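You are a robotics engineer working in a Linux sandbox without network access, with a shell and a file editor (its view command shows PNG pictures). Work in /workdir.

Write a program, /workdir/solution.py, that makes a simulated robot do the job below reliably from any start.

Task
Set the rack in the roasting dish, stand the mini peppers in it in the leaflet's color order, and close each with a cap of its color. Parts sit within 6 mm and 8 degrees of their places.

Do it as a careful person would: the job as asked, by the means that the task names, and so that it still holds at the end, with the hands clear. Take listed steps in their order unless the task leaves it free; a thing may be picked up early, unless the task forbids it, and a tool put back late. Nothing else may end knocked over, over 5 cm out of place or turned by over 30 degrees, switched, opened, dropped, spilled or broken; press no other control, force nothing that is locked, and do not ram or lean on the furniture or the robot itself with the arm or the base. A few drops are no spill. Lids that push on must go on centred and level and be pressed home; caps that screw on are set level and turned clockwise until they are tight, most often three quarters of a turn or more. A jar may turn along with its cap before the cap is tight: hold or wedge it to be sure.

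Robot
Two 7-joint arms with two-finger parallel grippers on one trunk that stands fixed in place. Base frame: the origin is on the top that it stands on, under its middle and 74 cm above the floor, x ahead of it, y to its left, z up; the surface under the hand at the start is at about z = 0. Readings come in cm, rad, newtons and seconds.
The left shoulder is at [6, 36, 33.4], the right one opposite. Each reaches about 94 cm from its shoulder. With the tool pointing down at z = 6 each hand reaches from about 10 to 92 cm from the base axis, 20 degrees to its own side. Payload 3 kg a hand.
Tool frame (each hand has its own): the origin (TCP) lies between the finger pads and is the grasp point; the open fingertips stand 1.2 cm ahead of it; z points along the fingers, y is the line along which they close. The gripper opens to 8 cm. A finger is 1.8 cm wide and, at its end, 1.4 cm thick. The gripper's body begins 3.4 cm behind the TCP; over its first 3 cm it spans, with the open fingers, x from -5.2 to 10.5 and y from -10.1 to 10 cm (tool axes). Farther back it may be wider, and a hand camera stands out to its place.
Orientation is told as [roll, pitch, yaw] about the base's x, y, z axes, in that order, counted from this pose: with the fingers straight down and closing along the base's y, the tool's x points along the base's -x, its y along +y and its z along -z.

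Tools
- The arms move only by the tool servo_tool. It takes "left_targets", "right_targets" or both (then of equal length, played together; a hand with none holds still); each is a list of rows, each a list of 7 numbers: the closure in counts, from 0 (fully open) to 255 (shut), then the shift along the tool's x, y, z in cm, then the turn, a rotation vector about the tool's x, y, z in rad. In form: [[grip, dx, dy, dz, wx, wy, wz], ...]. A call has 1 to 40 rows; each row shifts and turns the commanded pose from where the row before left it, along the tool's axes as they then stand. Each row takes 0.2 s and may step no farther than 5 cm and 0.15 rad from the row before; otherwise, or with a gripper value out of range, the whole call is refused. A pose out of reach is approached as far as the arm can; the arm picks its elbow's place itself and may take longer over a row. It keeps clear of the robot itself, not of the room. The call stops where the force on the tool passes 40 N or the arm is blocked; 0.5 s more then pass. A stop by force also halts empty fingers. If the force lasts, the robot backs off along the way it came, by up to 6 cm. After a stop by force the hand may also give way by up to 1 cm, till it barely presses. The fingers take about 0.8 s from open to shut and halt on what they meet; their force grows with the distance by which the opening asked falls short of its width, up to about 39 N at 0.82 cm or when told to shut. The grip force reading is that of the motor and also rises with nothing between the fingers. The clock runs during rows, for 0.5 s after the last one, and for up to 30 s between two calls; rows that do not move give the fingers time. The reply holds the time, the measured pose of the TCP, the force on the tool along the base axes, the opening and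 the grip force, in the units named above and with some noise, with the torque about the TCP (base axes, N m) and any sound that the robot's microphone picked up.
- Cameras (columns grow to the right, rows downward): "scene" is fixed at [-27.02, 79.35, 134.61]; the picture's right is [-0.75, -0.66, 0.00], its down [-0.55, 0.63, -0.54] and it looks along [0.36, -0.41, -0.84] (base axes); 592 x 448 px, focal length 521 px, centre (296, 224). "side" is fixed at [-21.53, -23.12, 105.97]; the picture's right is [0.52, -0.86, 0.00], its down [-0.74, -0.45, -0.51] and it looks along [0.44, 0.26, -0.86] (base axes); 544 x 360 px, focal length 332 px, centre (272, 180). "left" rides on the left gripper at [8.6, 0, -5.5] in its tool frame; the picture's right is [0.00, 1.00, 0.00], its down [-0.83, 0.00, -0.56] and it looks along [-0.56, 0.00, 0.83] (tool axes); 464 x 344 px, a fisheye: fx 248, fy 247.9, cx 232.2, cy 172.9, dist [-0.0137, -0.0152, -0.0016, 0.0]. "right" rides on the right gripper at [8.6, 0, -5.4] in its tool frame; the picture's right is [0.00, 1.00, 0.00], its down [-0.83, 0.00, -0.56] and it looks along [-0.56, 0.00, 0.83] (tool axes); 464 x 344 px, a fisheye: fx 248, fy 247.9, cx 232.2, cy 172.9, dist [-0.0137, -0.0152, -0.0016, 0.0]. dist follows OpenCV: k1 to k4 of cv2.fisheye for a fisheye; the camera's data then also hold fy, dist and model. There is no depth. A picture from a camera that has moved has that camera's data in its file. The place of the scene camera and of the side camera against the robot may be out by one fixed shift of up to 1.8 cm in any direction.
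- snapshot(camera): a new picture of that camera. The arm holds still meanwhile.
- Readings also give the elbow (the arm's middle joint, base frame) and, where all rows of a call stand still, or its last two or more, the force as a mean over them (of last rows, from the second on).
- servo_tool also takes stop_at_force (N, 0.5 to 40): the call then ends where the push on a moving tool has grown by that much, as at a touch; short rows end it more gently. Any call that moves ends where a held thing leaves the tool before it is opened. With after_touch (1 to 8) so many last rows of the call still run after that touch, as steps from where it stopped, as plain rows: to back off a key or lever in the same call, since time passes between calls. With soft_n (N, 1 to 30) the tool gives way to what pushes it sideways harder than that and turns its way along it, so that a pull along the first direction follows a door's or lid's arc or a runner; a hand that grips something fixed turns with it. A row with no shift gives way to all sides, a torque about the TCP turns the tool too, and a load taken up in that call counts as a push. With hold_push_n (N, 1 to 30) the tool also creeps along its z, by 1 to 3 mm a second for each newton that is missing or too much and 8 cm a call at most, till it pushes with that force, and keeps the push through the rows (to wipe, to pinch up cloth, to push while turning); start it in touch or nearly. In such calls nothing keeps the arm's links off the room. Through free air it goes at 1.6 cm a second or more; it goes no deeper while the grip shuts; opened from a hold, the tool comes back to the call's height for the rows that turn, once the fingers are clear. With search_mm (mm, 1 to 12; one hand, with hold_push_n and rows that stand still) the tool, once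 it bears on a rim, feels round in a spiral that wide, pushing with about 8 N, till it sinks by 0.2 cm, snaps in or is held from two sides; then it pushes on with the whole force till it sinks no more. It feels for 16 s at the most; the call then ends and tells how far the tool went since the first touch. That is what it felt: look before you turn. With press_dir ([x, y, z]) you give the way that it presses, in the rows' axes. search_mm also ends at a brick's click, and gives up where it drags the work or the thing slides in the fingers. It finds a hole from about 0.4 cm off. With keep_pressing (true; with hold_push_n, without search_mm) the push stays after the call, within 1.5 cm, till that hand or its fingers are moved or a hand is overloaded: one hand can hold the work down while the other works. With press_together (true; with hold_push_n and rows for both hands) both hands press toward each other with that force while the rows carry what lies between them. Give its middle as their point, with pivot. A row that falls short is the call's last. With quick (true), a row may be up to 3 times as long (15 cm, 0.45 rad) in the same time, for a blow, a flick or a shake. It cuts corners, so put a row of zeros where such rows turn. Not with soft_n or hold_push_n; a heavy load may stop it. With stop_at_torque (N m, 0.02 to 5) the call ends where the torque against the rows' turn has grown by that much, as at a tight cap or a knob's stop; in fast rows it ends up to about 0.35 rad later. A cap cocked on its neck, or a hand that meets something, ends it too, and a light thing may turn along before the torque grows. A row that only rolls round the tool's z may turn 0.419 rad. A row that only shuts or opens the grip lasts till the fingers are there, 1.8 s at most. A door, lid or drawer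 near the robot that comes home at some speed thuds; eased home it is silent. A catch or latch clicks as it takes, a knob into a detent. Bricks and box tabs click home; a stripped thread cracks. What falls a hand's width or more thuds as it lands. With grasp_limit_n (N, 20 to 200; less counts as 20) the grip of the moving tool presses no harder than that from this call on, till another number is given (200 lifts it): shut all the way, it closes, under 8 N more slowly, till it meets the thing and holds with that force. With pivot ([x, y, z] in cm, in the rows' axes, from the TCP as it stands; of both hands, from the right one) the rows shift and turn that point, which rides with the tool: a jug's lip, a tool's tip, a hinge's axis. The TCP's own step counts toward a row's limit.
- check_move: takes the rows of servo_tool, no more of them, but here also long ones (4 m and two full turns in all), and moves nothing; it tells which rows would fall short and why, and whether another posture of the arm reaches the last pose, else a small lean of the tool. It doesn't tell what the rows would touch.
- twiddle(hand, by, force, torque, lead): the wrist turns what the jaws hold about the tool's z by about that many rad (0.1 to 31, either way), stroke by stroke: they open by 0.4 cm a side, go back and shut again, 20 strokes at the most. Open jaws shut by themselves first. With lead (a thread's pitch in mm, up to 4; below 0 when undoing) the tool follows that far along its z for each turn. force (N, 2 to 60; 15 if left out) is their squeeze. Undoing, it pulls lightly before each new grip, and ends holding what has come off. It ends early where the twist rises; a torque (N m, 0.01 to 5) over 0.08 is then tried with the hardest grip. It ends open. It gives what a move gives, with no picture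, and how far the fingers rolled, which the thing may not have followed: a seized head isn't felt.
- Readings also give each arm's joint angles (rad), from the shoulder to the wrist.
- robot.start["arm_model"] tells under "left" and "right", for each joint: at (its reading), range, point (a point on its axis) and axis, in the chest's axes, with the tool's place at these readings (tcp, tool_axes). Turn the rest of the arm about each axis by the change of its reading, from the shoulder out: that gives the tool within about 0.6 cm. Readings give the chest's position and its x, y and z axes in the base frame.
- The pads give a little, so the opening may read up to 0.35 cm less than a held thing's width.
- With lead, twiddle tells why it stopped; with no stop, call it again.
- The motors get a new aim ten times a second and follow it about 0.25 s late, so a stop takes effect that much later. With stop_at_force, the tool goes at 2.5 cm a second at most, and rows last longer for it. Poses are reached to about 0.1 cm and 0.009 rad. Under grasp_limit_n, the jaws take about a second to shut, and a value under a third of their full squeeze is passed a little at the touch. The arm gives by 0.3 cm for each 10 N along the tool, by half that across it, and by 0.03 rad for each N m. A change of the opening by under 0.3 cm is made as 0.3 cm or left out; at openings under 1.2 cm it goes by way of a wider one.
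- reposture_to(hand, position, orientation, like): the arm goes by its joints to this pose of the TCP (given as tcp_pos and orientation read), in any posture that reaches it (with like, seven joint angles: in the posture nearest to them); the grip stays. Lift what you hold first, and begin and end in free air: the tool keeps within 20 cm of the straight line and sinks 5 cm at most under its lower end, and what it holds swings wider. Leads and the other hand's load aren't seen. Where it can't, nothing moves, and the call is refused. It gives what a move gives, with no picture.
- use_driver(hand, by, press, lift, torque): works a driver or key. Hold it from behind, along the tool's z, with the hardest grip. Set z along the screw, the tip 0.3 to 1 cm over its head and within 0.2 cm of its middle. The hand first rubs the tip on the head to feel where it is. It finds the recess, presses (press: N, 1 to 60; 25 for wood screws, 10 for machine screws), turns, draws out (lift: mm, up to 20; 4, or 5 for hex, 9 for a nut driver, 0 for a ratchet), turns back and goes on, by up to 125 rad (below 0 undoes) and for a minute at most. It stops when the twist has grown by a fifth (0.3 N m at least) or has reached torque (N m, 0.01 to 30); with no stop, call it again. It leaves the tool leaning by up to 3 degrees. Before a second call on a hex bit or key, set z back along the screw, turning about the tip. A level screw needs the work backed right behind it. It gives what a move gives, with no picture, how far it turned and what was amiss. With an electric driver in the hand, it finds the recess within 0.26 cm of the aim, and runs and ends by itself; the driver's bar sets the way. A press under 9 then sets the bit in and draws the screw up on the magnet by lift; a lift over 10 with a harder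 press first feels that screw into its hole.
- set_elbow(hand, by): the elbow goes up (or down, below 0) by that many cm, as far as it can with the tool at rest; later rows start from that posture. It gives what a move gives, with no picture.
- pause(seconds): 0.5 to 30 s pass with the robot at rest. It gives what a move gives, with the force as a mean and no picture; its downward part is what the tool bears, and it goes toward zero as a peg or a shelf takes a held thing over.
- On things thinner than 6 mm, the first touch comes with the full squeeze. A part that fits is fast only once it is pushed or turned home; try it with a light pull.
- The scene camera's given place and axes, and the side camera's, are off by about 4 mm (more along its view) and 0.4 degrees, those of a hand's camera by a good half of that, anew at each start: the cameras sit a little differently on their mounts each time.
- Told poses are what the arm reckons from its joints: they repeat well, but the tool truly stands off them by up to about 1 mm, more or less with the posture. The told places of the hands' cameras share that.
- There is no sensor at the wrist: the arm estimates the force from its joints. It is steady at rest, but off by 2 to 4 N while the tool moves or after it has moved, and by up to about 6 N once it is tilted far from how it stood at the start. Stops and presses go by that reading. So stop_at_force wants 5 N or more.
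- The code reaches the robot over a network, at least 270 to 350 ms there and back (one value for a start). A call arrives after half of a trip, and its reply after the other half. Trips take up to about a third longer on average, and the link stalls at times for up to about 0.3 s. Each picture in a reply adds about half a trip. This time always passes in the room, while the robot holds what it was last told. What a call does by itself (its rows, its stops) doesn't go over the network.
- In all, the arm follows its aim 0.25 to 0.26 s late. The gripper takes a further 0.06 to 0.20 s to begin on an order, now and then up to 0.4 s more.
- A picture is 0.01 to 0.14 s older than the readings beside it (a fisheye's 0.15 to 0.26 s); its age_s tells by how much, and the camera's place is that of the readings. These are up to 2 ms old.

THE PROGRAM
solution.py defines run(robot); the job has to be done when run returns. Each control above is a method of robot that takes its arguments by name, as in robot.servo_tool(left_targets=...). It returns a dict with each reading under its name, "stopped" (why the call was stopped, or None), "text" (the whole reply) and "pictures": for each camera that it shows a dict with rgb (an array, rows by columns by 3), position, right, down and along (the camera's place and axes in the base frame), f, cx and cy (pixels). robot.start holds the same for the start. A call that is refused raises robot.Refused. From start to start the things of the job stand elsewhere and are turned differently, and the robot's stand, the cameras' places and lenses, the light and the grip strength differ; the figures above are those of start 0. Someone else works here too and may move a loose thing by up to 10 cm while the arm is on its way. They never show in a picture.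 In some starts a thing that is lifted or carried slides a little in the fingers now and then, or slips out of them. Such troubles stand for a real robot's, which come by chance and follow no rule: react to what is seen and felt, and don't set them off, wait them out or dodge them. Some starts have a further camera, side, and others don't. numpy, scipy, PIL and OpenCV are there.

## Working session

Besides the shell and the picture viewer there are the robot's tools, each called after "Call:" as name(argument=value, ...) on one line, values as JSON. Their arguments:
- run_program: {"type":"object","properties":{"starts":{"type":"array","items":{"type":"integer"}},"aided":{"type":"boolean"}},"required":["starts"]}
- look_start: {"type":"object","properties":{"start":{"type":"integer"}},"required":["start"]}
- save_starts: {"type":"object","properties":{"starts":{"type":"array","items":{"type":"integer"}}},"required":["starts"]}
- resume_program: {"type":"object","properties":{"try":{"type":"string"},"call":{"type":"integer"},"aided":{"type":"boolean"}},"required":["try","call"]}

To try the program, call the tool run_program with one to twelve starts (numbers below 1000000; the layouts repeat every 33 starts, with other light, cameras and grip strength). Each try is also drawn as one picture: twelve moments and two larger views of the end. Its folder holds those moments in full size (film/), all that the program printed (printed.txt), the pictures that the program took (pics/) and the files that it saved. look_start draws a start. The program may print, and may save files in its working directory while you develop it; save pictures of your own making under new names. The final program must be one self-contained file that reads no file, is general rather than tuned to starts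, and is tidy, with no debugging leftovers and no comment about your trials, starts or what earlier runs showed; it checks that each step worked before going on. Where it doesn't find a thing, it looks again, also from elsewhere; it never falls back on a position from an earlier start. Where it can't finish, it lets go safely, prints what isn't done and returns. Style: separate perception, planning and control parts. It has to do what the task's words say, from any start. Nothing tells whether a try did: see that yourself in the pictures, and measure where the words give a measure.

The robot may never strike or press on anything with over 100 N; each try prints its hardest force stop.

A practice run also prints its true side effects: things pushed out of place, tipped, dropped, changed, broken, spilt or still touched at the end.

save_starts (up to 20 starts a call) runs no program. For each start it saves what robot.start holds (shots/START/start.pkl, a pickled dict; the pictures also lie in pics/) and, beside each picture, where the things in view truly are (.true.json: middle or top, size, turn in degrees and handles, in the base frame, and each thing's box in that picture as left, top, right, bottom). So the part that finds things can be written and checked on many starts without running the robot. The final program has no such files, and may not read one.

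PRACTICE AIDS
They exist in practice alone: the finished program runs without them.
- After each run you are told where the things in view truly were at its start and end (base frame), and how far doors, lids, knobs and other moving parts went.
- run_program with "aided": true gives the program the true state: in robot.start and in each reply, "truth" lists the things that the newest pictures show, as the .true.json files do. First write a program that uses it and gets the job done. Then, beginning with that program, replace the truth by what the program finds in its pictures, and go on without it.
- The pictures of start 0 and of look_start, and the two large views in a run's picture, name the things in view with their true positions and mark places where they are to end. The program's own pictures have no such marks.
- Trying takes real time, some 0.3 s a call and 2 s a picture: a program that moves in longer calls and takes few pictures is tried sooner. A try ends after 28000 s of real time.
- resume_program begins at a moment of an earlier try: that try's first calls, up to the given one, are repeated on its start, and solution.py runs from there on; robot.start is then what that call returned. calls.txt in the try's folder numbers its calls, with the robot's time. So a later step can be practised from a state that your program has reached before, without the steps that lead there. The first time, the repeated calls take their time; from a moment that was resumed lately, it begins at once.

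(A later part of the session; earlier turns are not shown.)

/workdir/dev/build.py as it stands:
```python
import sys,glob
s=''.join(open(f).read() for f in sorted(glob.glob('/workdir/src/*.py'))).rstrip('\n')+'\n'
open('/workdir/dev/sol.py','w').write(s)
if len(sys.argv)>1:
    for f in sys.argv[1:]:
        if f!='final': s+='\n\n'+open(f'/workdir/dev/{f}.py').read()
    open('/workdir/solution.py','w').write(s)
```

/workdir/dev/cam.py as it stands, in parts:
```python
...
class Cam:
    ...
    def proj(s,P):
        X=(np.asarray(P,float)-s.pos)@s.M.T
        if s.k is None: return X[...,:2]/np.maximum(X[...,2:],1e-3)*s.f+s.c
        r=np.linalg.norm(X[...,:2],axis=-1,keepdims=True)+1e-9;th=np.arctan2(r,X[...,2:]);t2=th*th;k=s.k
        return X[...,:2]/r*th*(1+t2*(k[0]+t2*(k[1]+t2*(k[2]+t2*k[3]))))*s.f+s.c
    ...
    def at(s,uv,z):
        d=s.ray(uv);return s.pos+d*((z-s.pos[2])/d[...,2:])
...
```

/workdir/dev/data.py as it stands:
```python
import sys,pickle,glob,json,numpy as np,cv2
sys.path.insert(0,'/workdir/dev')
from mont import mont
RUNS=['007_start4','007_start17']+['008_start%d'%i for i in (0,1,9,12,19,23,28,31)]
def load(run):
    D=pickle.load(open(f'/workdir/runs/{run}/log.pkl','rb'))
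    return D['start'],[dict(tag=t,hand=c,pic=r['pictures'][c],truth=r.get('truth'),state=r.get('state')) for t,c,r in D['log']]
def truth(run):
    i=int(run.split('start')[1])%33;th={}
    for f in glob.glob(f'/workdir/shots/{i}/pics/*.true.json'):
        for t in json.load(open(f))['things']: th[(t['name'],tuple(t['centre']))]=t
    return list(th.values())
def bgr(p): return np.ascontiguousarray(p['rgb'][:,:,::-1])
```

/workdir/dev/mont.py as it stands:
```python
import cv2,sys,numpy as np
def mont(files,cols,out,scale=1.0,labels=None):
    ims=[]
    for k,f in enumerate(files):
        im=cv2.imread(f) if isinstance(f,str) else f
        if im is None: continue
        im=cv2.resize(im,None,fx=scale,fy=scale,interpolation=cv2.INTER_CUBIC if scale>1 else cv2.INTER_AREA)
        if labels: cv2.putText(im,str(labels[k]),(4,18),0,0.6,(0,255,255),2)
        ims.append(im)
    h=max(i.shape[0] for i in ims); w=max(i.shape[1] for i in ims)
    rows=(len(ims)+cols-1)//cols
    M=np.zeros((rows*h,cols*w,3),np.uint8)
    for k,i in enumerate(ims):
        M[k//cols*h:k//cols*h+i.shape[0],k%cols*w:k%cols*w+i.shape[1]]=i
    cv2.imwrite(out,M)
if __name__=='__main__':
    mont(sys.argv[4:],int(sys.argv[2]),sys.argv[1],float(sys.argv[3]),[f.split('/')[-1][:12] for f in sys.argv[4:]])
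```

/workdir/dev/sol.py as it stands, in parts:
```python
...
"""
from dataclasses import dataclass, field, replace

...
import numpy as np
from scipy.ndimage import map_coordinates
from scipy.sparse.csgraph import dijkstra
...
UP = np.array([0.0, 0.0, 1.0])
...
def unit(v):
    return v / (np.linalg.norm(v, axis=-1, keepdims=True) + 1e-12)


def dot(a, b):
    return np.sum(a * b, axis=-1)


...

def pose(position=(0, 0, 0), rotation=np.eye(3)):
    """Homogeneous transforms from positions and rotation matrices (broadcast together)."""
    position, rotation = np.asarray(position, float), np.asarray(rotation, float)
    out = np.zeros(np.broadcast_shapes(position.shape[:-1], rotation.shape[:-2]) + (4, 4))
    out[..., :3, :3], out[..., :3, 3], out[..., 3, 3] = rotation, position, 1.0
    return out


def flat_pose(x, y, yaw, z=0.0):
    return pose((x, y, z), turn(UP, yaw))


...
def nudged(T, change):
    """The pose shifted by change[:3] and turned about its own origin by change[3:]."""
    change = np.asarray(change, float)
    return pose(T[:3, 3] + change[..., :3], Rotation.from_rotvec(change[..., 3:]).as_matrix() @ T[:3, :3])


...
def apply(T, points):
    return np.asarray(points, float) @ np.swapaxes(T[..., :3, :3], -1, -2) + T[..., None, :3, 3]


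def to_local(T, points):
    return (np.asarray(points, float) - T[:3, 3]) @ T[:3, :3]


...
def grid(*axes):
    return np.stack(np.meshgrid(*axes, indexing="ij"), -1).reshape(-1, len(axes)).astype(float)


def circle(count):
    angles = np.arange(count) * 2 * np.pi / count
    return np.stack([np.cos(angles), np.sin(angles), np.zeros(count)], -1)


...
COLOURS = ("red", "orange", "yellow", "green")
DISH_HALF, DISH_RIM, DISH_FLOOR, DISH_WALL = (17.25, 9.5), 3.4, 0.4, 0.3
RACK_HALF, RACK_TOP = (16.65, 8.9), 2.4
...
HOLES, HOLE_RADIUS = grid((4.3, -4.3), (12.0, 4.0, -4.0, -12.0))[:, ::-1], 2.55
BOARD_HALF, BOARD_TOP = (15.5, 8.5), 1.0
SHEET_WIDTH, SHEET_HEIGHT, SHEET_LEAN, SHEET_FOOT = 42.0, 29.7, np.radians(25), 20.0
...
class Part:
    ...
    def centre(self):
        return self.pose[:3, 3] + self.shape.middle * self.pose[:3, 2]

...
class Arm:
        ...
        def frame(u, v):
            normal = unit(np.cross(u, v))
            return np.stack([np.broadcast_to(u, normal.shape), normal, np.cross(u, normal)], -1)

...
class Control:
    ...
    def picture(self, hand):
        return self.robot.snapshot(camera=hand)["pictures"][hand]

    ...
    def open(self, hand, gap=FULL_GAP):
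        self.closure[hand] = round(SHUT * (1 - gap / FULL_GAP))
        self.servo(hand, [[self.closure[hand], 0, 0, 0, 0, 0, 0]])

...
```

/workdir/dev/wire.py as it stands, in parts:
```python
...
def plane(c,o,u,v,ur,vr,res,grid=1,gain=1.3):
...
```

View /workdir/view/a.png

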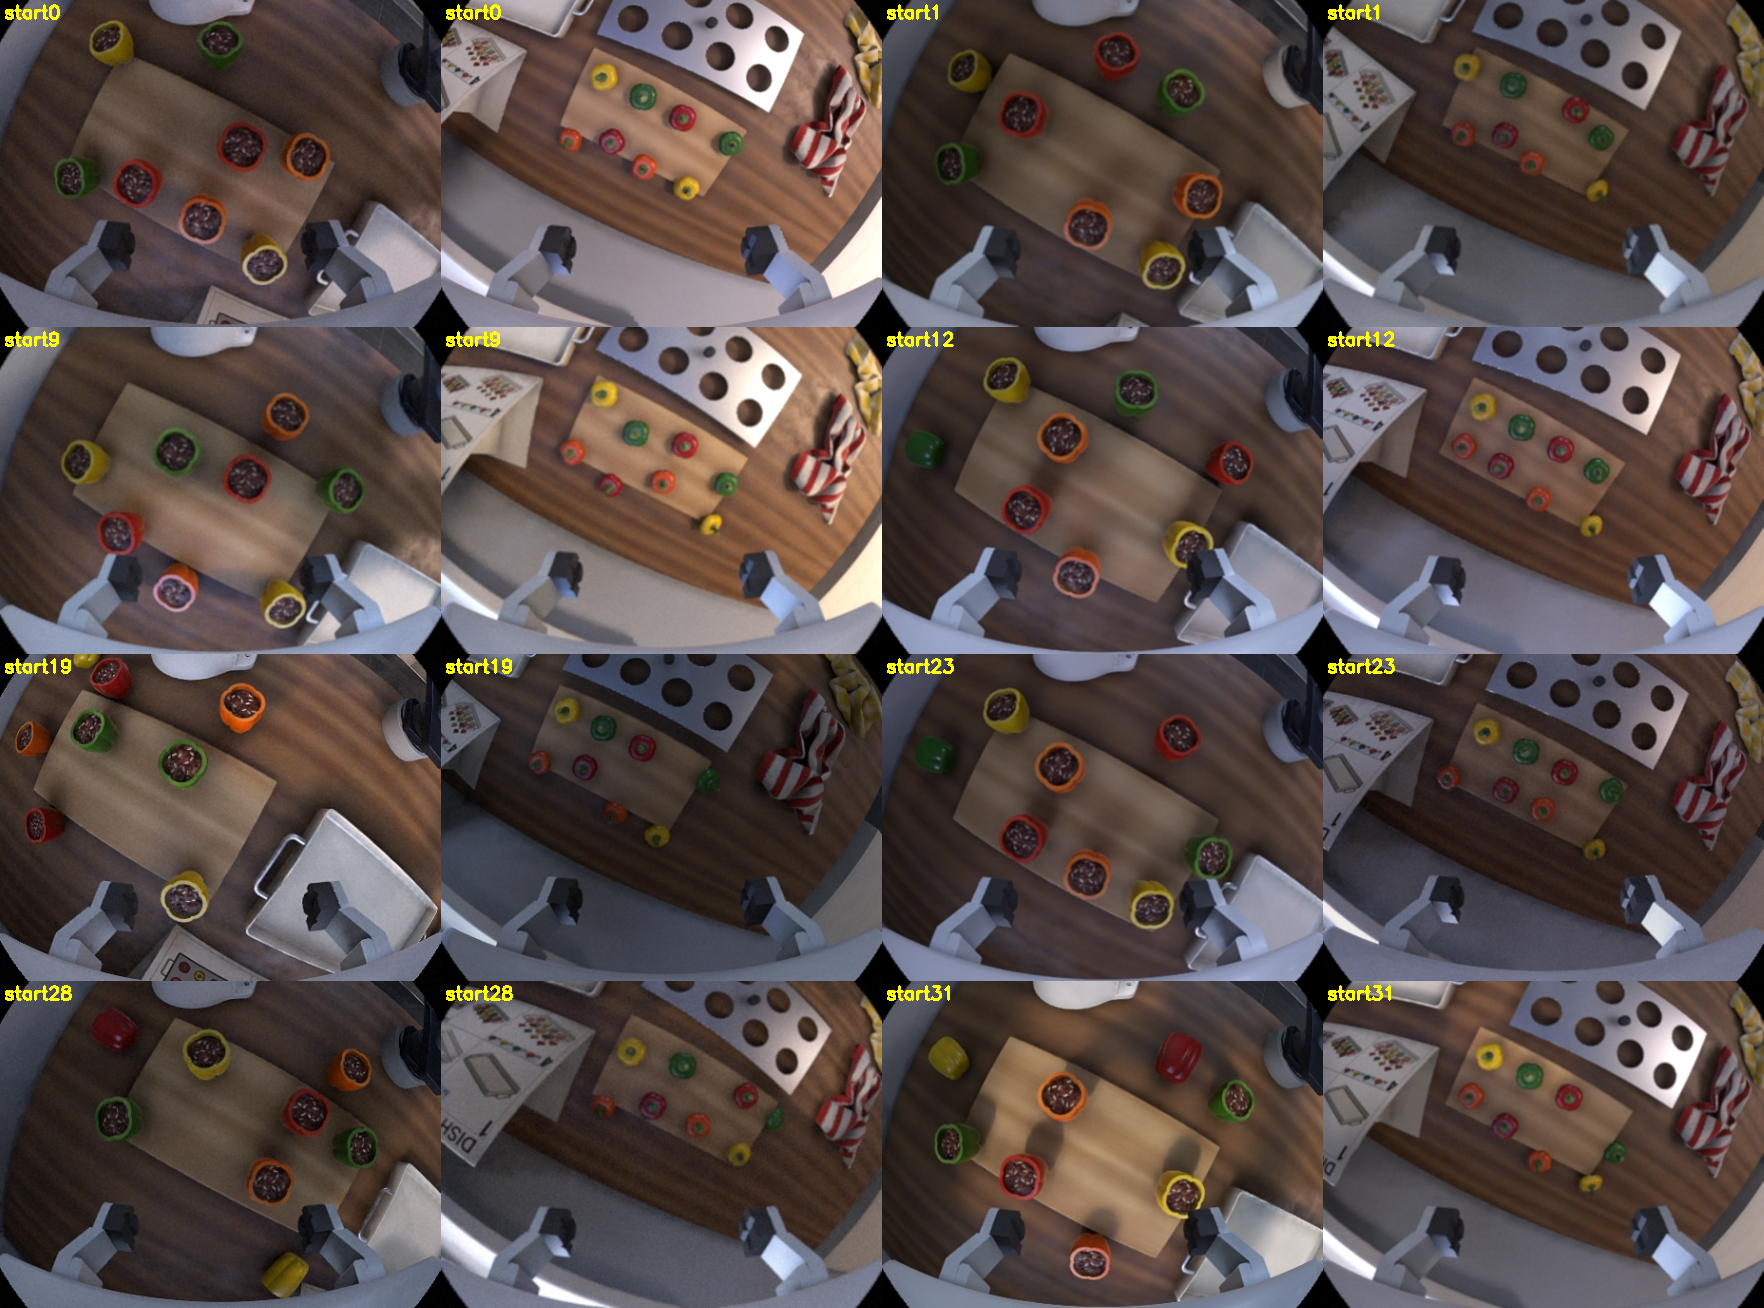

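```bash
cd /workdir && python3 - <<'EOF'
import sys;sys.path.insert(0,'/workdir/dev')
from data import *
from cam import Cam
ims=[];lab=[]
def crop(run,k,P,half,size=300):
    s,L=load(run);c=Cam(L[k]['pic']);P=np.array(P,float)
    d=P-c.pos;d/=np.linalg.norm(d);u=np.cross(d,[0,0,1.]);u/=np.linalg.norm(u);v=np.cross(d,u)
    a=np.linspace(-half,half,size);Q=P+a[None,:,None]*u+a[:,None,None]*v
    uv=c.proj(Q).astype(np.float32);im=cv2.remap(bgr(L[k]['pic']),uv[...,0],uv[...,1],cv2.INTER_CUBIC)
    im=cv2.convertScaleAbs(im,alpha=min(2.2,230/np.percentile(im,99)))
    ims.append(im);lab.append('%d'%np.degrees(np.arccos(-d[2])))
for k in (5,6,4,9,3): crop('007_start17',k,(44,54.6,2.4),3.5)
def find(run,name,n=0): return [t for t in truth(run) if t['name']==name][n]['centre']
for k in (5,6,9): crop('008_start31',k,find('008_start31','red pepper cap'),3.5)
for k in (6,9): crop('008_start31',k,find('008_start31','yellow pepper cap',1),3.5)
for k in (10,11,12,13,8): crop('008_start31',k,find('008_start31','orange mini pepper'),4)
for k in (10,12,0): crop('008_start31',k,find('008_start31','red mini pepper'),4)
for k in (10,12): crop('007_start4',k,find('007_start4','yellow mini pepper',1),4)
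mont(ims,5,'/workdir/view/a.png',1,lab)
s,L=load('008_start31')
mont([bgr(L[7]['pic']),bgr(L[5]['pic'])],2,'/workdir/view/b.png',2)
EOF
```

```text
(no output)
```

View /workdir/view/a.png

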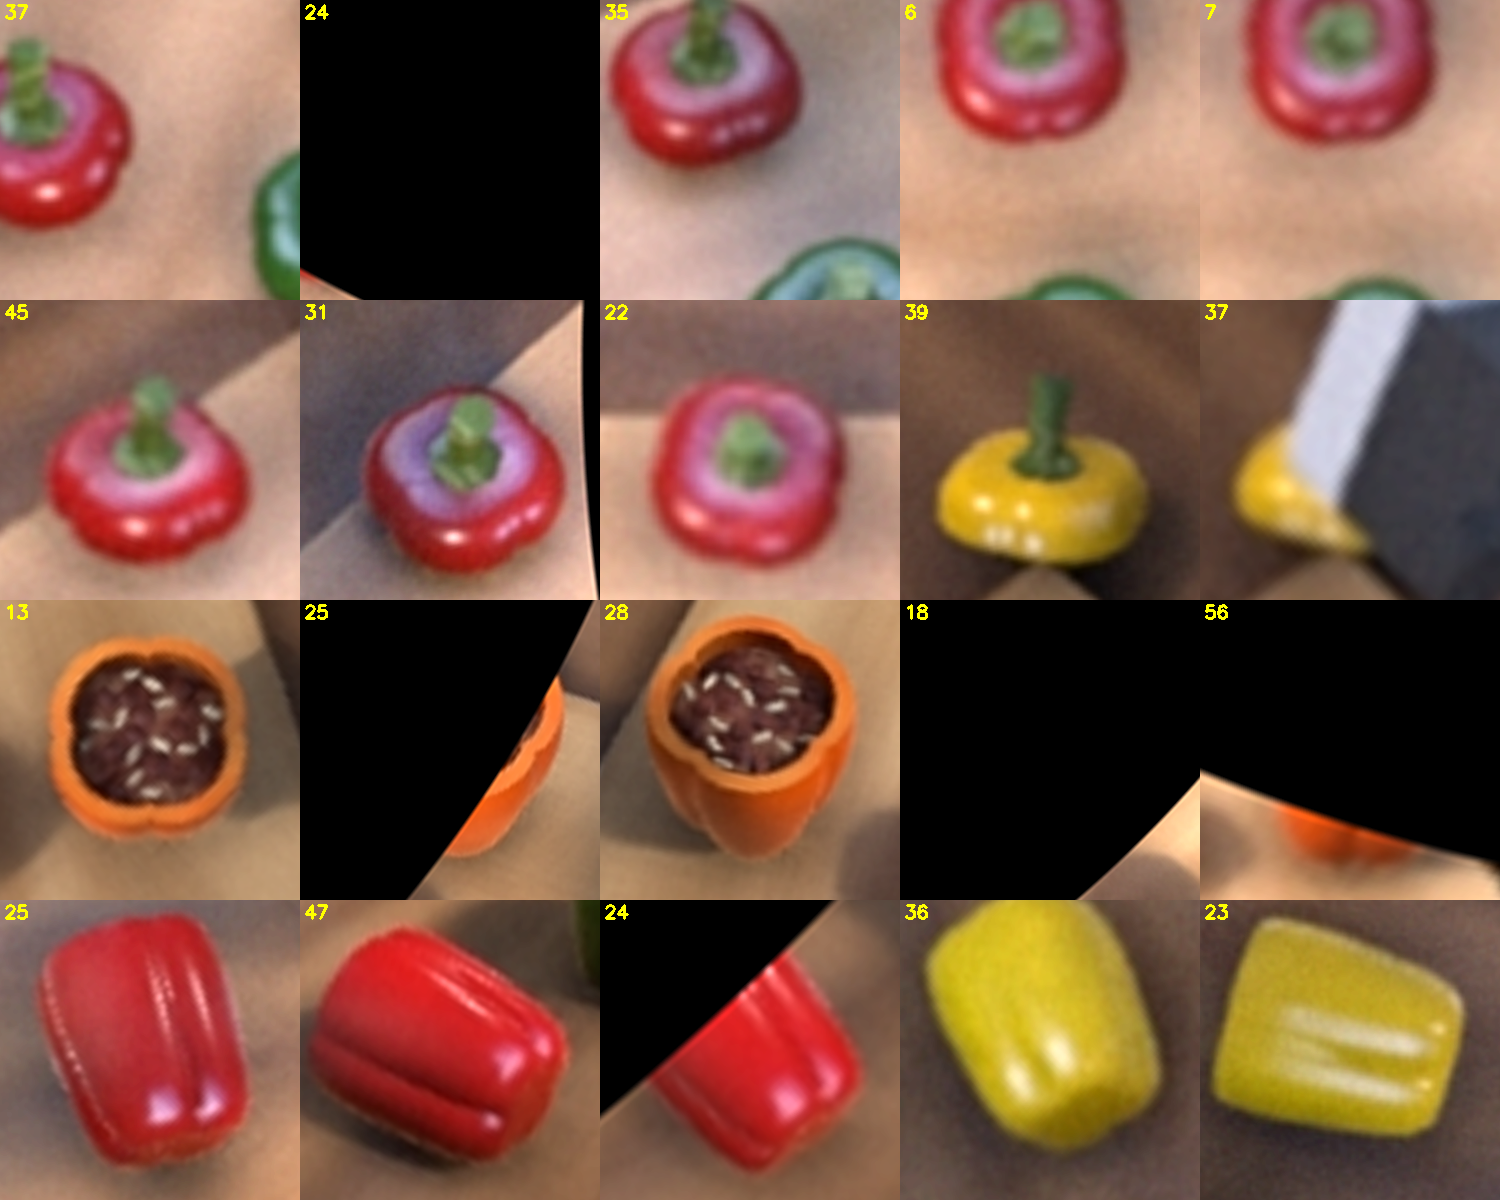

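View /workdir/view/b.png

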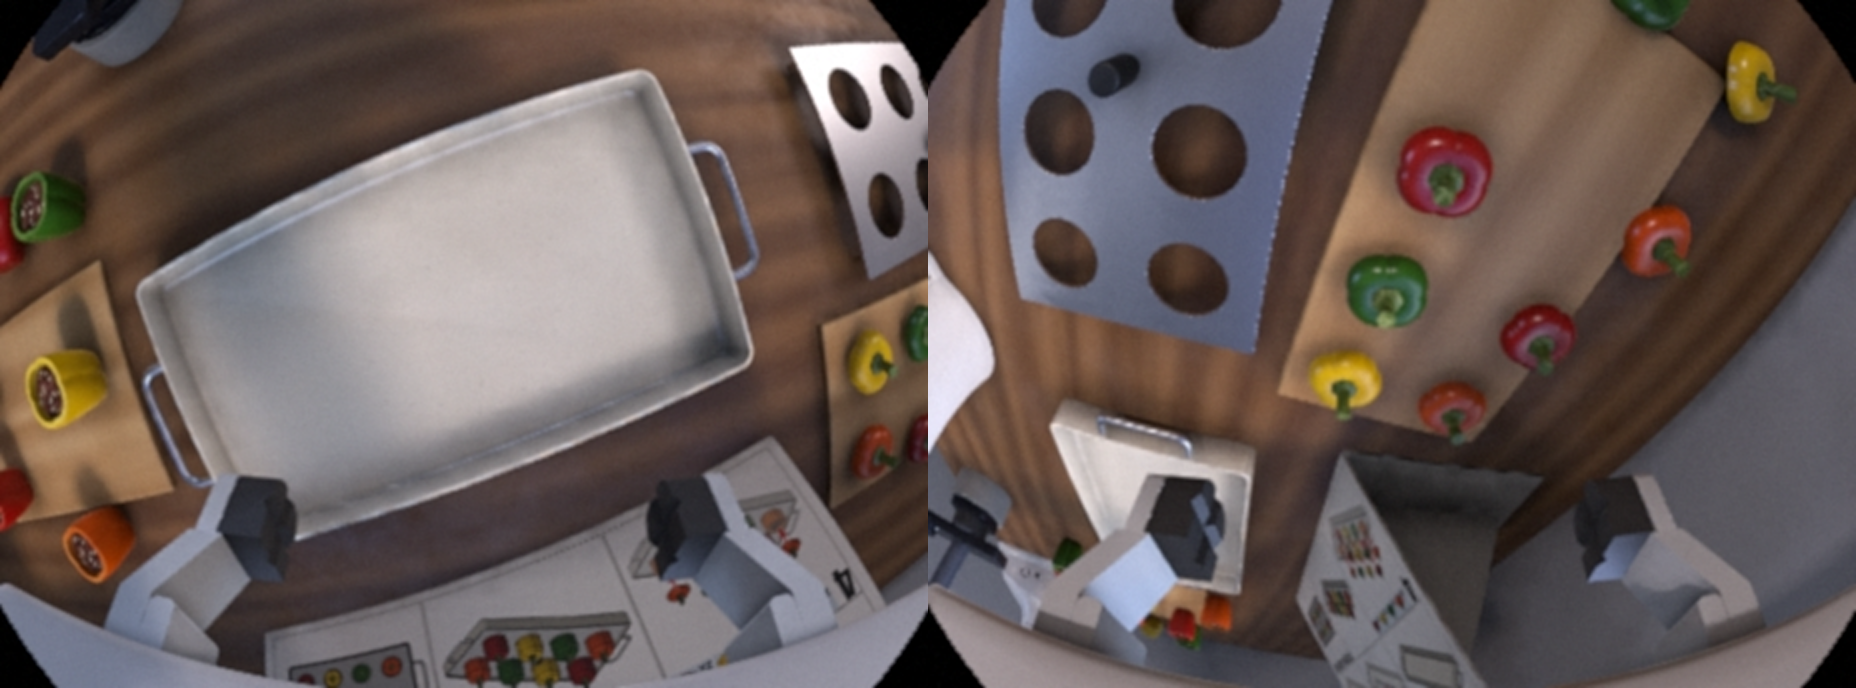

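```bash
cd /workdir && cat > dev/colstat.py <<'EOF'
import sys;sys.path.insert(0,'/workdir/dev')
from data import *
from cam import Cam
COL=['red','orange','yellow','green']
def hull(c,centre,prof,grow=0):
    a=np.linspace(0,2*np.pi,32,endpoint=False)
    P=np.array([[centre[0]+(r+grow)*np.cos(t),centre[1]+(r+grow)*np.sin(t),centre[2]+z] for z,r in prof for t in a])
    m=np.zeros(c.rgb.shape[:2],np.uint8)
    if ((P-c.pos)@c.M[2]).min()<3: return m>0
    cv2.fillConvexPoly(m,cv2.convexHull((c.proj(P)*16).astype(np.int32)),1,8,4);return m>0
S={k:[] for k in COL+['bg']}
for r in RUNS:
    s,L=load(r);T=truth(r)
    for l in L:
        c=Cam(l['pic']);im=cv2.GaussianBlur(c.rgb.astype(np.float32),(0,0),0.8)
        vv,uu=np.mgrid[:344,:464];ok=(vv<225)&(np.hypot(uu-232,vv-172)<230)
        P=c.at(np.stack([uu,vv],-1),0.5)
        bg=ok&(P[...,0]>12)&(P[...,0]<62)&(P[...,1]>-50)&(P[...,1]<76)&~((P[...,0]>38)&(P[...,1]>-12)&(P[...,1]<52))
        masks=[]
        for t in T:
            n=t['name'].split()
            if n[0] not in COL: continue
            ce=np.array(t['centre'])
            if np.linalg.norm(ce-c.pos)>45: bg&=~hull(c,ce,[(-3,4),(3,4)]);continue
            big=hull(c,ce,[(-3.2,3.8),(3.2,3.8)]);bg&=~big
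            if n[1]=='mini':
                if t['tilt']==0: m=hull(c,ce,[(-2.3,1.5),(0,2.0),(2.7,2.2)])&~hull(c,ce,[(2.8,2.25)])
                else: m=hull(c,ce,[(-1,1.2),(1,1.2)])
            else:
                if t['tilt']>0: continue
                m=hull(c,ce,[(-1.1,1.95),(-0.4,1.6)])&~hull(c,ce,[(0,1.2),(2,0.8)])
            masks.append((n[0],m,big))
        cnt=sum(b.astype(int) for _,_,b in masks)
        for k,m,b in masks: S[k].append(im[m&ok&(cnt==1)])
        S['bg'].append(im[bg][::7])
S={k:np.concatenate(v) for k,v in S.items()}
pickle.dump(S,open('/tmp/col.pkl','wb'))
def plot(fx,fy,xr,yr):
    out=np.zeros((500,700,3),np.float32)
    for k,col in zip(COL+['bg'],[(0,0,1),(0,0.55,1),(0,1,1),(0,1,0),(1,0.6,0.5)]):
        H=np.histogram2d(fy(S[k]),fx(S[k]),bins=(250,350),range=(yr,xr))[0];H=np.log1p(H/len(S[k])*2e5)/6
        out+=cv2.resize(H[::-1].astype(np.float32),(700,500))[...,None]*np.array(col,np.float32)
    out=np.clip(out*255,0,255).astype(np.uint8)
    for x in np.linspace(*xr,11): cv2.putText(out,'%.2g'%x,(int((x-xr[0])/(xr[1]-xr[0])*700),495),0,0.4,(255,255,255),1);out[::6,min(699,int((x-xr[0])/(xr[1]-xr[0])*700))]=120
    for y in np.linspace(*yr,11): cv2.putText(out,'%.2g'%y,(0,int(500-(y-yr[0])/(yr[1]-yr[0])*500)),0,0.4,(255,255,255),1);out[min(499,int(500-(y-yr[0])/(yr[1]-yr[0])*500)),::6]=120
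    return out
hsv=lambda p:cv2.cvtColor(p[None].astype(np.float32)/255,cv2.COLOR_RGB2HSV)[0]
hue=lambda p:(hsv(p)[:,0]+60)%360-60
mont([plot(hue,lambda p:hsv(p)[:,1],(-40,160),(0,1)),plot(lambda p:hsv(p)[:,2],lambda p:hsv(p)[:,1],(0,1),(0,1))],2,'/workdir/view/a.png')
EOF
python3 dev/colstat.py
```

```text
(no output)
```

View /workdir/view/a.png

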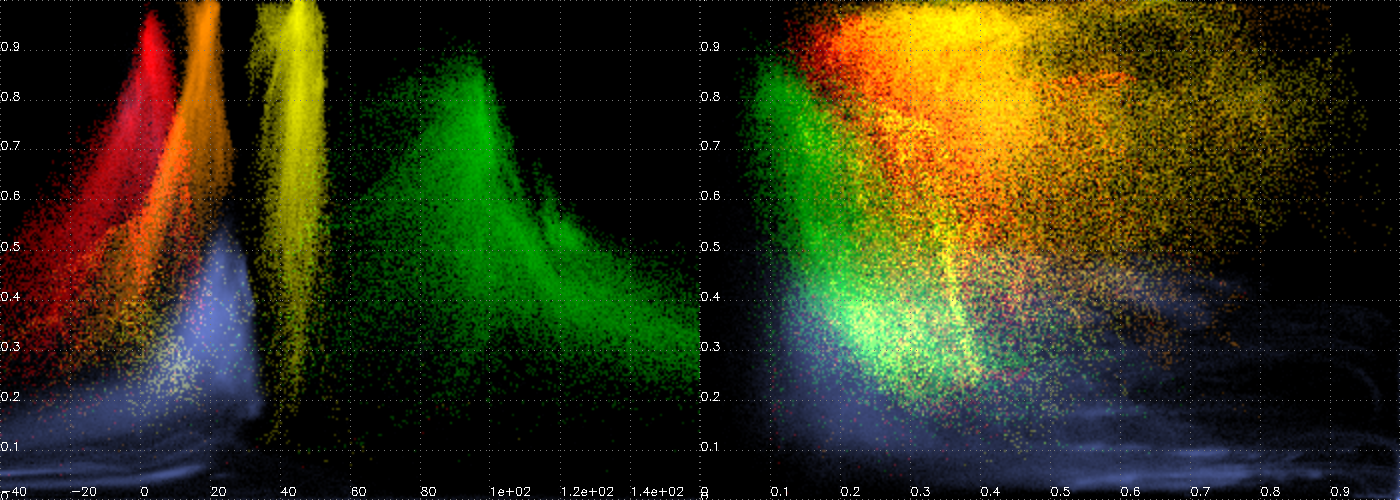

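```bash
cd /workdir && cat > /tmp/p.py <<'EOF'
import sys;sys.path.insert(0,'/workdir/dev')
from data import *
COL=['red','orange','yellow','green']
S=pickle.load(open('/tmp/col.pkl','rb'))
def plot(fx,fy,xr,yr):
    out=np.zeros((700,1100,3),np.float32)
    for k,col in zip(COL+['bg'],[(0,0,1),(0,0.55,1),(0,1,1),(0,1,0),(1,0.6,0.5)]):
        H=np.histogram2d(fy(S[k]),fx(S[k]),bins=(350,550),range=(yr,xr))[0];H=np.log1p(H/len(S[k])*(2e5 if k!='bg' else 2e6))/6
        out+=cv2.resize(H[::-1].astype(np.float32),(1100,700))[...,None]*np.array(col,np.float32)
    out=np.clip(out*255,0,255).astype(np.uint8)
    for x in np.arange(xr[0],xr[1],0.1): cv2.putText(out,'%.1f'%x,(int((x-xr[0])/(xr[1]-xr[0])*1100),695),0,0.4,(255,255,255),1);out[::6,int((x-xr[0])/(xr[1]-xr[0])*1100)]=120
    for y in np.arange(yr[0],yr[1],0.1): cv2.putText(out,'%.1f'%y,(0,int(700-(y-yr[0])/(yr[1]-yr[0])*700)),0,0.4,(255,255,255),1);out[min(699,int(700-(y-yr[0])/(yr[1]-yr[0])*700)),::6]=120
    return out
m=lambda p:p.max(1)+6
cv2.imwrite('/workdir/view/a.png',plot(lambda p:(p[:,0]-p[:,1])/m(p),lambda p:(p[:,1]-p[:,2])/m(p),(-0.6,1.0),(-0.4,0.9)))
EOF
python3 /tmp/p.py
```

```text
(no output)
```

View /workdir/view/a.png

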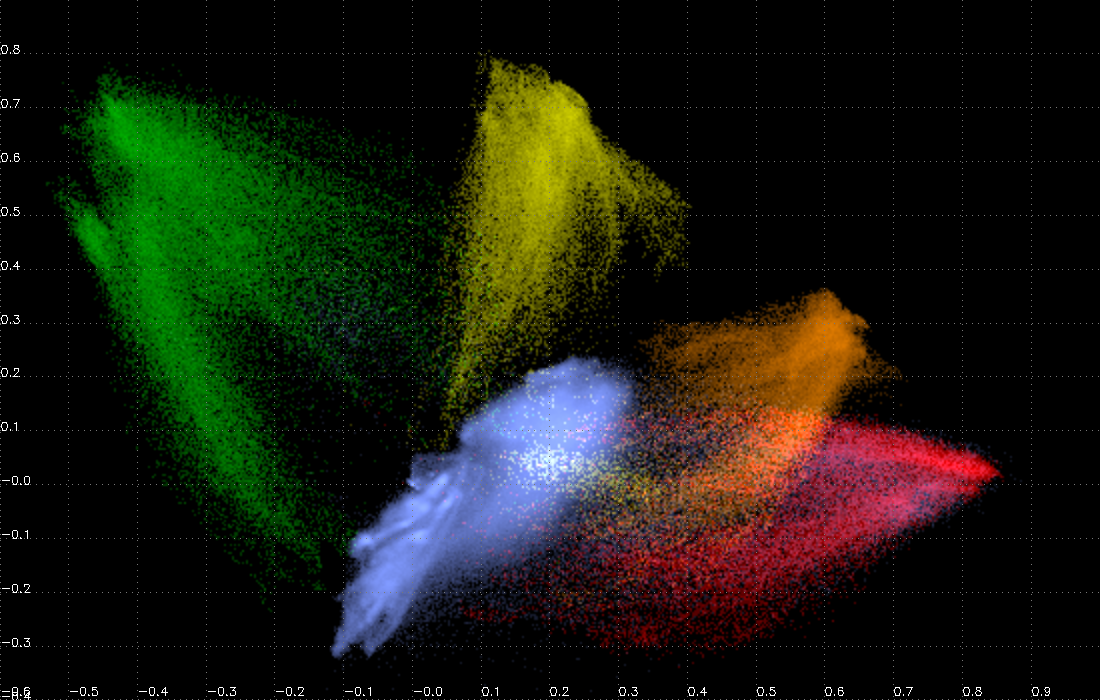

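```bash
cd /workdir && cat > src/20_view.py <<'EOF'
# ----------------------------------------------------------------------------------------------
# Perception: pictures, edges and the fit of a pose to them
# ----------------------------------------------------------------------------------------------

DULL, GREEN = len(COLOURS), COLOURS.index("green")


def ramp(value, low, high):
    return np.clip((value - low) / (high - low), 0.0, 1.0)


def finger_hulls(gap):
    """Convex pieces (tool frame) that cover what a hand's camera sees of its own gripper."""
    tip = np.vstack([grid((-1.05, 1.05), (-0.1, 1.6), (1.4,)), grid((-1.2, 1.2), (-0.1, 2.1), (-0.9,))])
    root = np.vstack([grid((-1.2, 1.2), (0.2, 2.1), (-0.6,)), grid((-1.3, 1.3), (1.0, 3.1), (-3.6,))])
    fingers = [(piece + (0, gap / 2, 0)) * (1, side, 1) for piece in (tip, root) for side in (1, -1)]
    return fingers + [grid((-2.3, 2.3), (y, y + 1.5), (-3.15, -6.0)) for y in np.arange(-10.5, 10, 1.5)]


class View:
    """A picture of a hand's fisheye camera, with the maps that things are looked for in."""

    def __init__(self, picture, hand, tool, gap, mount):
        axes = np.array([picture["right"], picture["down"], picture["along"]], float).T
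        self.hand, self.told = hand, pose(picture["position"], Rotation.from_matrix(axes).as_matrix())
        self.frame = self.told @ mount
        self.focal = np.array([picture["f"], picture["fy"]], float)
        self.centre = np.array([picture["cx"], picture["cy"]], float)
        self.lens = np.r_[np.asarray(picture["dist"], float)[::-1], 1.0]

        r, g, b = cv2.split(cv2.GaussianBlur(picture["rgb"].astype(np.float32), (0, 0), 0.7))
        value = np.maximum(np.maximum(r, g), b) + 6
        u, v = (r - g) / value, (g - b) / value
        warm = ramp(u - 0.15 * v, 0.27, 0.43) * ramp(v, 0.45, 0.38)
        lean = v + 0.25 * (0.6 - u)
        colours = [warm * ramp(lean, 0.25, 0.17), warm * ramp(v + 0.6 * (0.6 - u), 0.02, 0.12),
                   ramp(v - 0.7 * u, 0.1, 0.26) * ramp(u + 0.0 * v, -0.01, 0.05),
                   ramp(0.4 * v - u, 0.1, 0.24) * ramp(u, 0.03, -0.04)]
        self.colours = np.stack(colours + [1 - np.max(colours, 0)])
        self.chroma = np.stack([u, v])
        self.maps = {"light": np.log(g + 6), "grey": -3.0 * (u + v), "wood": 3.0 * (u + v)}

        rows, columns = np.indices(u.shape)
        self.blind = (np.hypot(columns - self.centre[0], rows - self.centre[1]) > self.focal[0]).astype(np.uint8)
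        for hull in finger_hulls(gap):
            self.fill(self.blind, apply(tool, hull), 1)

    @property
    def eye(self):
        return self.frame[:3, 3]

    def project(self, points):
        local = to_local(self.frame, points)
        across = np.linalg.norm(local[..., :2], axis=-1, keepdims=True) + 1e-9
        angle = np.arctan2(across, local[..., 2:])
        bent = angle * np.polyval(self.lens, np.minimum(angle, 1.3) ** 2)
        return local[..., :2] / across * bent * self.focal + self.centre

    def meet(self, pixels, height):
        """Where the rays of the pixels meet a level plane."""
        flat = (np.asarray(pixels, float) - self.centre) / self.focal
        bent = angle = np.linalg.norm(flat, axis=-1, keepdims=True) + 1e-9
        for _ in range(5):
            angle = bent / np.polyval(self.lens, angle ** 2)
        rays = np.concatenate([flat / bent * np.sin(angle), np.cos(angle)], -1) @ self.frame[:3, :3].T
        return self.eye + rays * (height - self.eye[2]) / np.minimum(rays[..., 2:], -1e-3)

    def fill(self, image, points, value):
        """Paint the convex outline of the points."""
        corners = cv2.convexHull(np.round(self.project(points) * 16).astype(np.int32))
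        cv2.fillConvexPoly(image, corners, int(value), cv2.LINE_8, 4)


def lookup(image, pixels, outside=0, order=0):
    return map_coordinates(image, (pixels[..., 1], pixels[..., 0]), order=order, cval=outside)


def edge_offsets(profile, steps):
    """For profiles that should fall from inside to outside: where they do, and how clearly."""
    fall = -gaussian_filter1d(profile, 2.0, axis=-1, order=1) * 6.0
    best = np.argmax((np.minimum(fall, 0.3 + 0.3 * fall) * np.exp(-(steps / steps[-1]) ** 2))[:, 1:-1], -1) + 1
    rows = np.arange(len(best))
    for _ in range(3):
        best = np.clip(best + np.sign(fall[rows, best + 1] - fall[rows, best - 1]).astype(int)
                       * (np.maximum(fall[rows, best + 1], fall[rows, best - 1]) > fall[rows, best]), 1, len(steps) - 2)
    before, peak, after = (fall[rows, best + shift] for shift in (-1, 0, 1))
    between = np.clip(0.5 * (before - after) / np.minimum(before - 2 * peak + after, -1e-6), -1, 1)
    return steps[best] + between * (steps[1] - steps[0]), ramp(peak, 0.04, 0.25)


@dataclass
class Edges:
    """Points of a model, and how far (cm, along normal) a picture's edges lie from them."""
    view: View
    points: np.ndarray
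    normals: np.ndarray
    offsets: np.ndarray
    weights: np.ndarray

    def levers(self, origin):
        return np.c_[self.normals, np.cross(self.points - origin, self.normals)]


def find_edges(view, points, normals, reach, signal):
    """Search across a contour. normals point out of it and across the line of sight."""
    pixels = view.project(points)
    per_cm = (view.project(points + 0.1 * normals) - pixels) / 0.1
    scale = np.linalg.norm(per_cm, axis=-1)
    half = int(2 * (reach * np.median(scale) + 3))
    steps = np.arange(-half, half + 1) / 2
    offsets, weights = edge_offsets(signal(pixels[:, None] + steps[:, None] * unit(per_cm)[:, None]), steps)
    return Edges(view, points, normals, offsets / scale, weights / (0.15 ** 2 + (1.5 / scale) ** 2))


def least_squares(rows, offsets, weights, stiffness, pull, reach):
    """The step that best explains the offsets, discounting outliers, against a spring."""
    step = np.zeros(rows.shape[1])
    for width in (2.0, 1.0, 0.6, 0.4):
        trust = weights / (1 + ((offsets - rows @ step) / (width * reach)) ** 2) ** 2
        step = np.linalg.solve(rows.T * trust @ rows + stiffness, rows.T @ (trust * offsets) + stiffness @ pull)
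    return step


def difference(T, start):
    """The change that nudged() needs to take the start to the pose."""
    return np.r_[T[:3, 3] - start[:3, 3], Rotation.from_matrix(T[:3, :3] @ start[:3, :3].T).as_rotvec()]


def springs(shift, spin, axes=np.eye(3)):
    """A stiffness that lets a pose move by about so much along and about the given axes."""
    both = np.kron(np.eye(2), axes)
    return both @ np.diag(1 / np.r_[shift, spin] ** 2) @ both.T


def fit_pose(T, gather, anchor, stiffness, reaches):
    """Move a pose onto the edges that gather(pose, reach) finds; springs tie it to anchor(pose)."""
    for reach in reaches:
        found = gather(T, reach)
        if not found:
            break
        T = nudged(T, least_squares(np.vstack([e.levers(T[:3, 3]) for e in found]),
                                    np.concatenate([e.offsets for e in found]),
                                    np.concatenate([e.weights for e in found]),
                                    stiffness, difference(anchor(T), T), reach))
    return T


EOF
cat > src/25_things.py <<'EOF'
# ----------------------------------------------------------------------------------------------
# Perception: dish, rack, boards, leaflet and walls
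# ----------------------------------------------------------------------------------------------

ON_TABLE = springs((30, 30, 1e-3), (1e-4, 1e-4, 1.0))


@dataclass(frozen=True, eq=False)
class Outline:
    """Edges of a rigid thing. Each row has a point, the way along the edge and the way out."""
    edges: np.ndarray
    signal: str             # the map that is higher inside the edges
    walled: bool = False    # whether walls go down from the edges to the table

    def seen_from(self, view, T):
        """The edges' points and the ways out of them, for any array of poses."""
        points = apply(T, self.edges[:, 0])
        along, out = (self.edges[:, column] @ np.swapaxes(T[..., :3, :3], -1, -2) for column in (1, 2))
        if self.walled:
            points[..., 2] *= dot(out, view.eye - points) < 0
        return points, along, out


def side(start, end, out, spacing=1.0):
    start, end = np.array(start, float), np.array(end, float)
    points = np.linspace(start, end, int(np.linalg.norm(end - start) / spacing) + 1)
    return np.stack(np.broadcast_arrays(points, unit(end - start), np.array(out, float)), 1)


def rectangle(half, z, corner=1.0):
    x, y = half
    return np.concatenate([edge for s in (1, -1) for edge in (
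        side((corner - x, s * y, z), (x - corner, s * y, z), (0, s, 0)),
        side((s * x, corner - y, z), (s * x, y - corner, z), (s, 0, 0)))])


def hole_edges():
    ring = circle(16)
    return np.concatenate([np.stack([(x, y, RACK_TOP) + HOLE_RADIUS * ring, np.cross(UP, ring), -ring], 1)
                           for x, y in HOLES])


def on_sheet(across, up):
    """Leaflet-frame points of the sheet, so far to the left of its middle and up from its foot."""
    return np.stack(np.broadcast_arrays(up * np.sin(SHEET_LEAN), across, up * np.cos(SHEET_LEAN)), -1)


def sheet_edges():
    half = SHEET_WIDTH / 2
    return np.concatenate([side(on_sheet(1 - half, 0), on_sheet(half - 1, 0), -on_sheet(0, 1))]
                          + [side(on_sheet(s * half, 1), on_sheet(s * half, 16), (0, s, 0)) for s in (1, -1)])


DISH = Outline(rectangle(DISH_HALF, DISH_RIM, 1.5), "light", walled=True)
RACK = Outline(np.concatenate([rectangle(RACK_HALF, RACK_TOP), hole_edges()]), "grey")
BOARD = Outline(rectangle(BOARD_HALF, BOARD_TOP), "light", walled=True)
SHEET = Outline(sheet_edges(), "grey")
WALLS = Outline(np.concatenate([side((0, 2, 0), (0, 45, 0), (1, 0, 0)), side((-2, 0, 0), (-45, 0, 0), (0, -1, 0))]), "wood")


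def outline_edges(outline, view, T, reach, covered):
    points, along, out = outline.seen_from(view, T)
    sight = unit(points - view.eye)
    normals = unit(np.cross(along, sight))
    normals *= np.sign(dot(normals, out))[:, None]
    pixels = view.project(points[:, None] + normals[:, None] * np.array([-1, 0, 1])[:, None] * (reach + 0.2))
    free = ~lookup(covered, pixels, outside=1).any(-1) & (sight[:, 2] < -0.45)
    if free.sum() < 8:
        return None
    return find_edges(view, points[free], normals[free], reach,
                      lambda spots: lookup(view.maps[outline.signal], spots, order=1))


def cover(view):
    """Where the gripper or something colourful hides what lies behind."""
    return view.blind | (view.colours[DULL] < 0.5)


def gather_outline(outline, views, T, reach):
    found = [outline_edges(outline, view, T, reach, cover(view)) for view in views]
    return [edges for edges in found if edges is not None]


def refine_outline(outline, views, T, stiffness=ON_TABLE, reaches=(1.5, 1.0, 0.6, 0.4, 0.3)):
    return fit_pose(T, partial(gather_outline, outline, views), lambda _: T, stiffness, reaches)


def search_outline(outline, view, candidates, margin=0.9):
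    """How well each candidate pose fits: the mean contrast across its edges, capped at 1."""
    coarse = replace(outline, edges=outline.edges[::3])
    signal = np.where(cover(view), np.nan, cv2.GaussianBlur(view.maps[outline.signal], (0, 0), 1.5))
    scores = []
    for chunk in np.array_split(candidates, len(candidates) // 2000 + 1):
        points, _, out = coarse.seen_from(view, chunk)
        inside, outside = (lookup(signal, view.project(points + way * margin * out), np.nan) for way in (-1, 1))
        scores.append(np.mean(np.nan_to_num(np.clip((inside - outside) / 0.4, -1, 1)), -1))
    return np.concatenate(scores)


EOF
sed -i 's/^from scipy.ndimage import map_coordinates/from scipy.ndimage import gaussian_filter1d, map_coordinates/; s/^from dataclasses import dataclass, field, replace/from dataclasses import dataclass, field, replace\nfrom functools import partial/' src/00_head.py
cat >> dev/data.py <<'EOF'
import sol as S
def tool_of(st,h):
    return S.pose(st[h+'_tcp_pos'],S.Rotation.from_euler('xyz',st[h+'_orientation']).as_matrix()@S.TOOL_DOWN)
def views(run,mounts=None):
    s,L=load(run);V=[]
    for l in L:
        h=l['hand'];v=S.View(l['pic'],h,tool_of(l['state'],h),l['state'][h+'_finger_gap'],np.eye(4) if mounts is None else mounts[h])
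        v.bgr=bgr(l['pic']);v.truth=l['truth'];v.tool=tool_of(l['state'],h);v.tag=l['tag'];V.append(v)
    return V
def tpose(run,name,z=0):
    t=[t for t in truth(run) if name in t['name']][0];return S.flat_pose(*t['centre'][:2],np.radians(t['yaw']),z)
def bright(im): return cv2.convertScaleAbs(im,alpha=min(2.2,235/np.percentile(im,98)))
def dots(im,uv,col,sc=1,r=1):
    for p in uv.reshape(-1,2):
        if np.isfinite(p).all() and abs(p).max()<3000: cv2.circle(im,tuple((((p+0.5)*sc-0.5)*16).astype(int)),int(r*16),col,-1,cv2.LINE_AA,4)
EOF
python3 dev/build.py && python3 - <<'EOF'
import sys;sys.path.insert(0,'/workdir/dev')
from data import *
ims=[]
for r,k in (('008_start9',10),('008_start31',5),('008_start19',3),('008_start28',1),('007_start17',11),('008_start9',3)):
    v=views(r)[k];im=bright(v.bgr)
    cs,_=cv2.findContours(v.blind,cv2.RETR_LIST,cv2.CHAIN_APPROX_NONE);cv2.drawContours(im,cs,-1,(0,255,255),1)
    m=np.einsum('khw,kc->hwc',v.colours[:4],np.array([(255,0,255),(0,140,128),(0,255,255),(0,255,0)]))
    ims+=[im,np.clip(m,0,255).astype(np.uint8)]
mont(ims,4,'/workdir/view/a.png',1)
EOF
```

```text
(no output)
```

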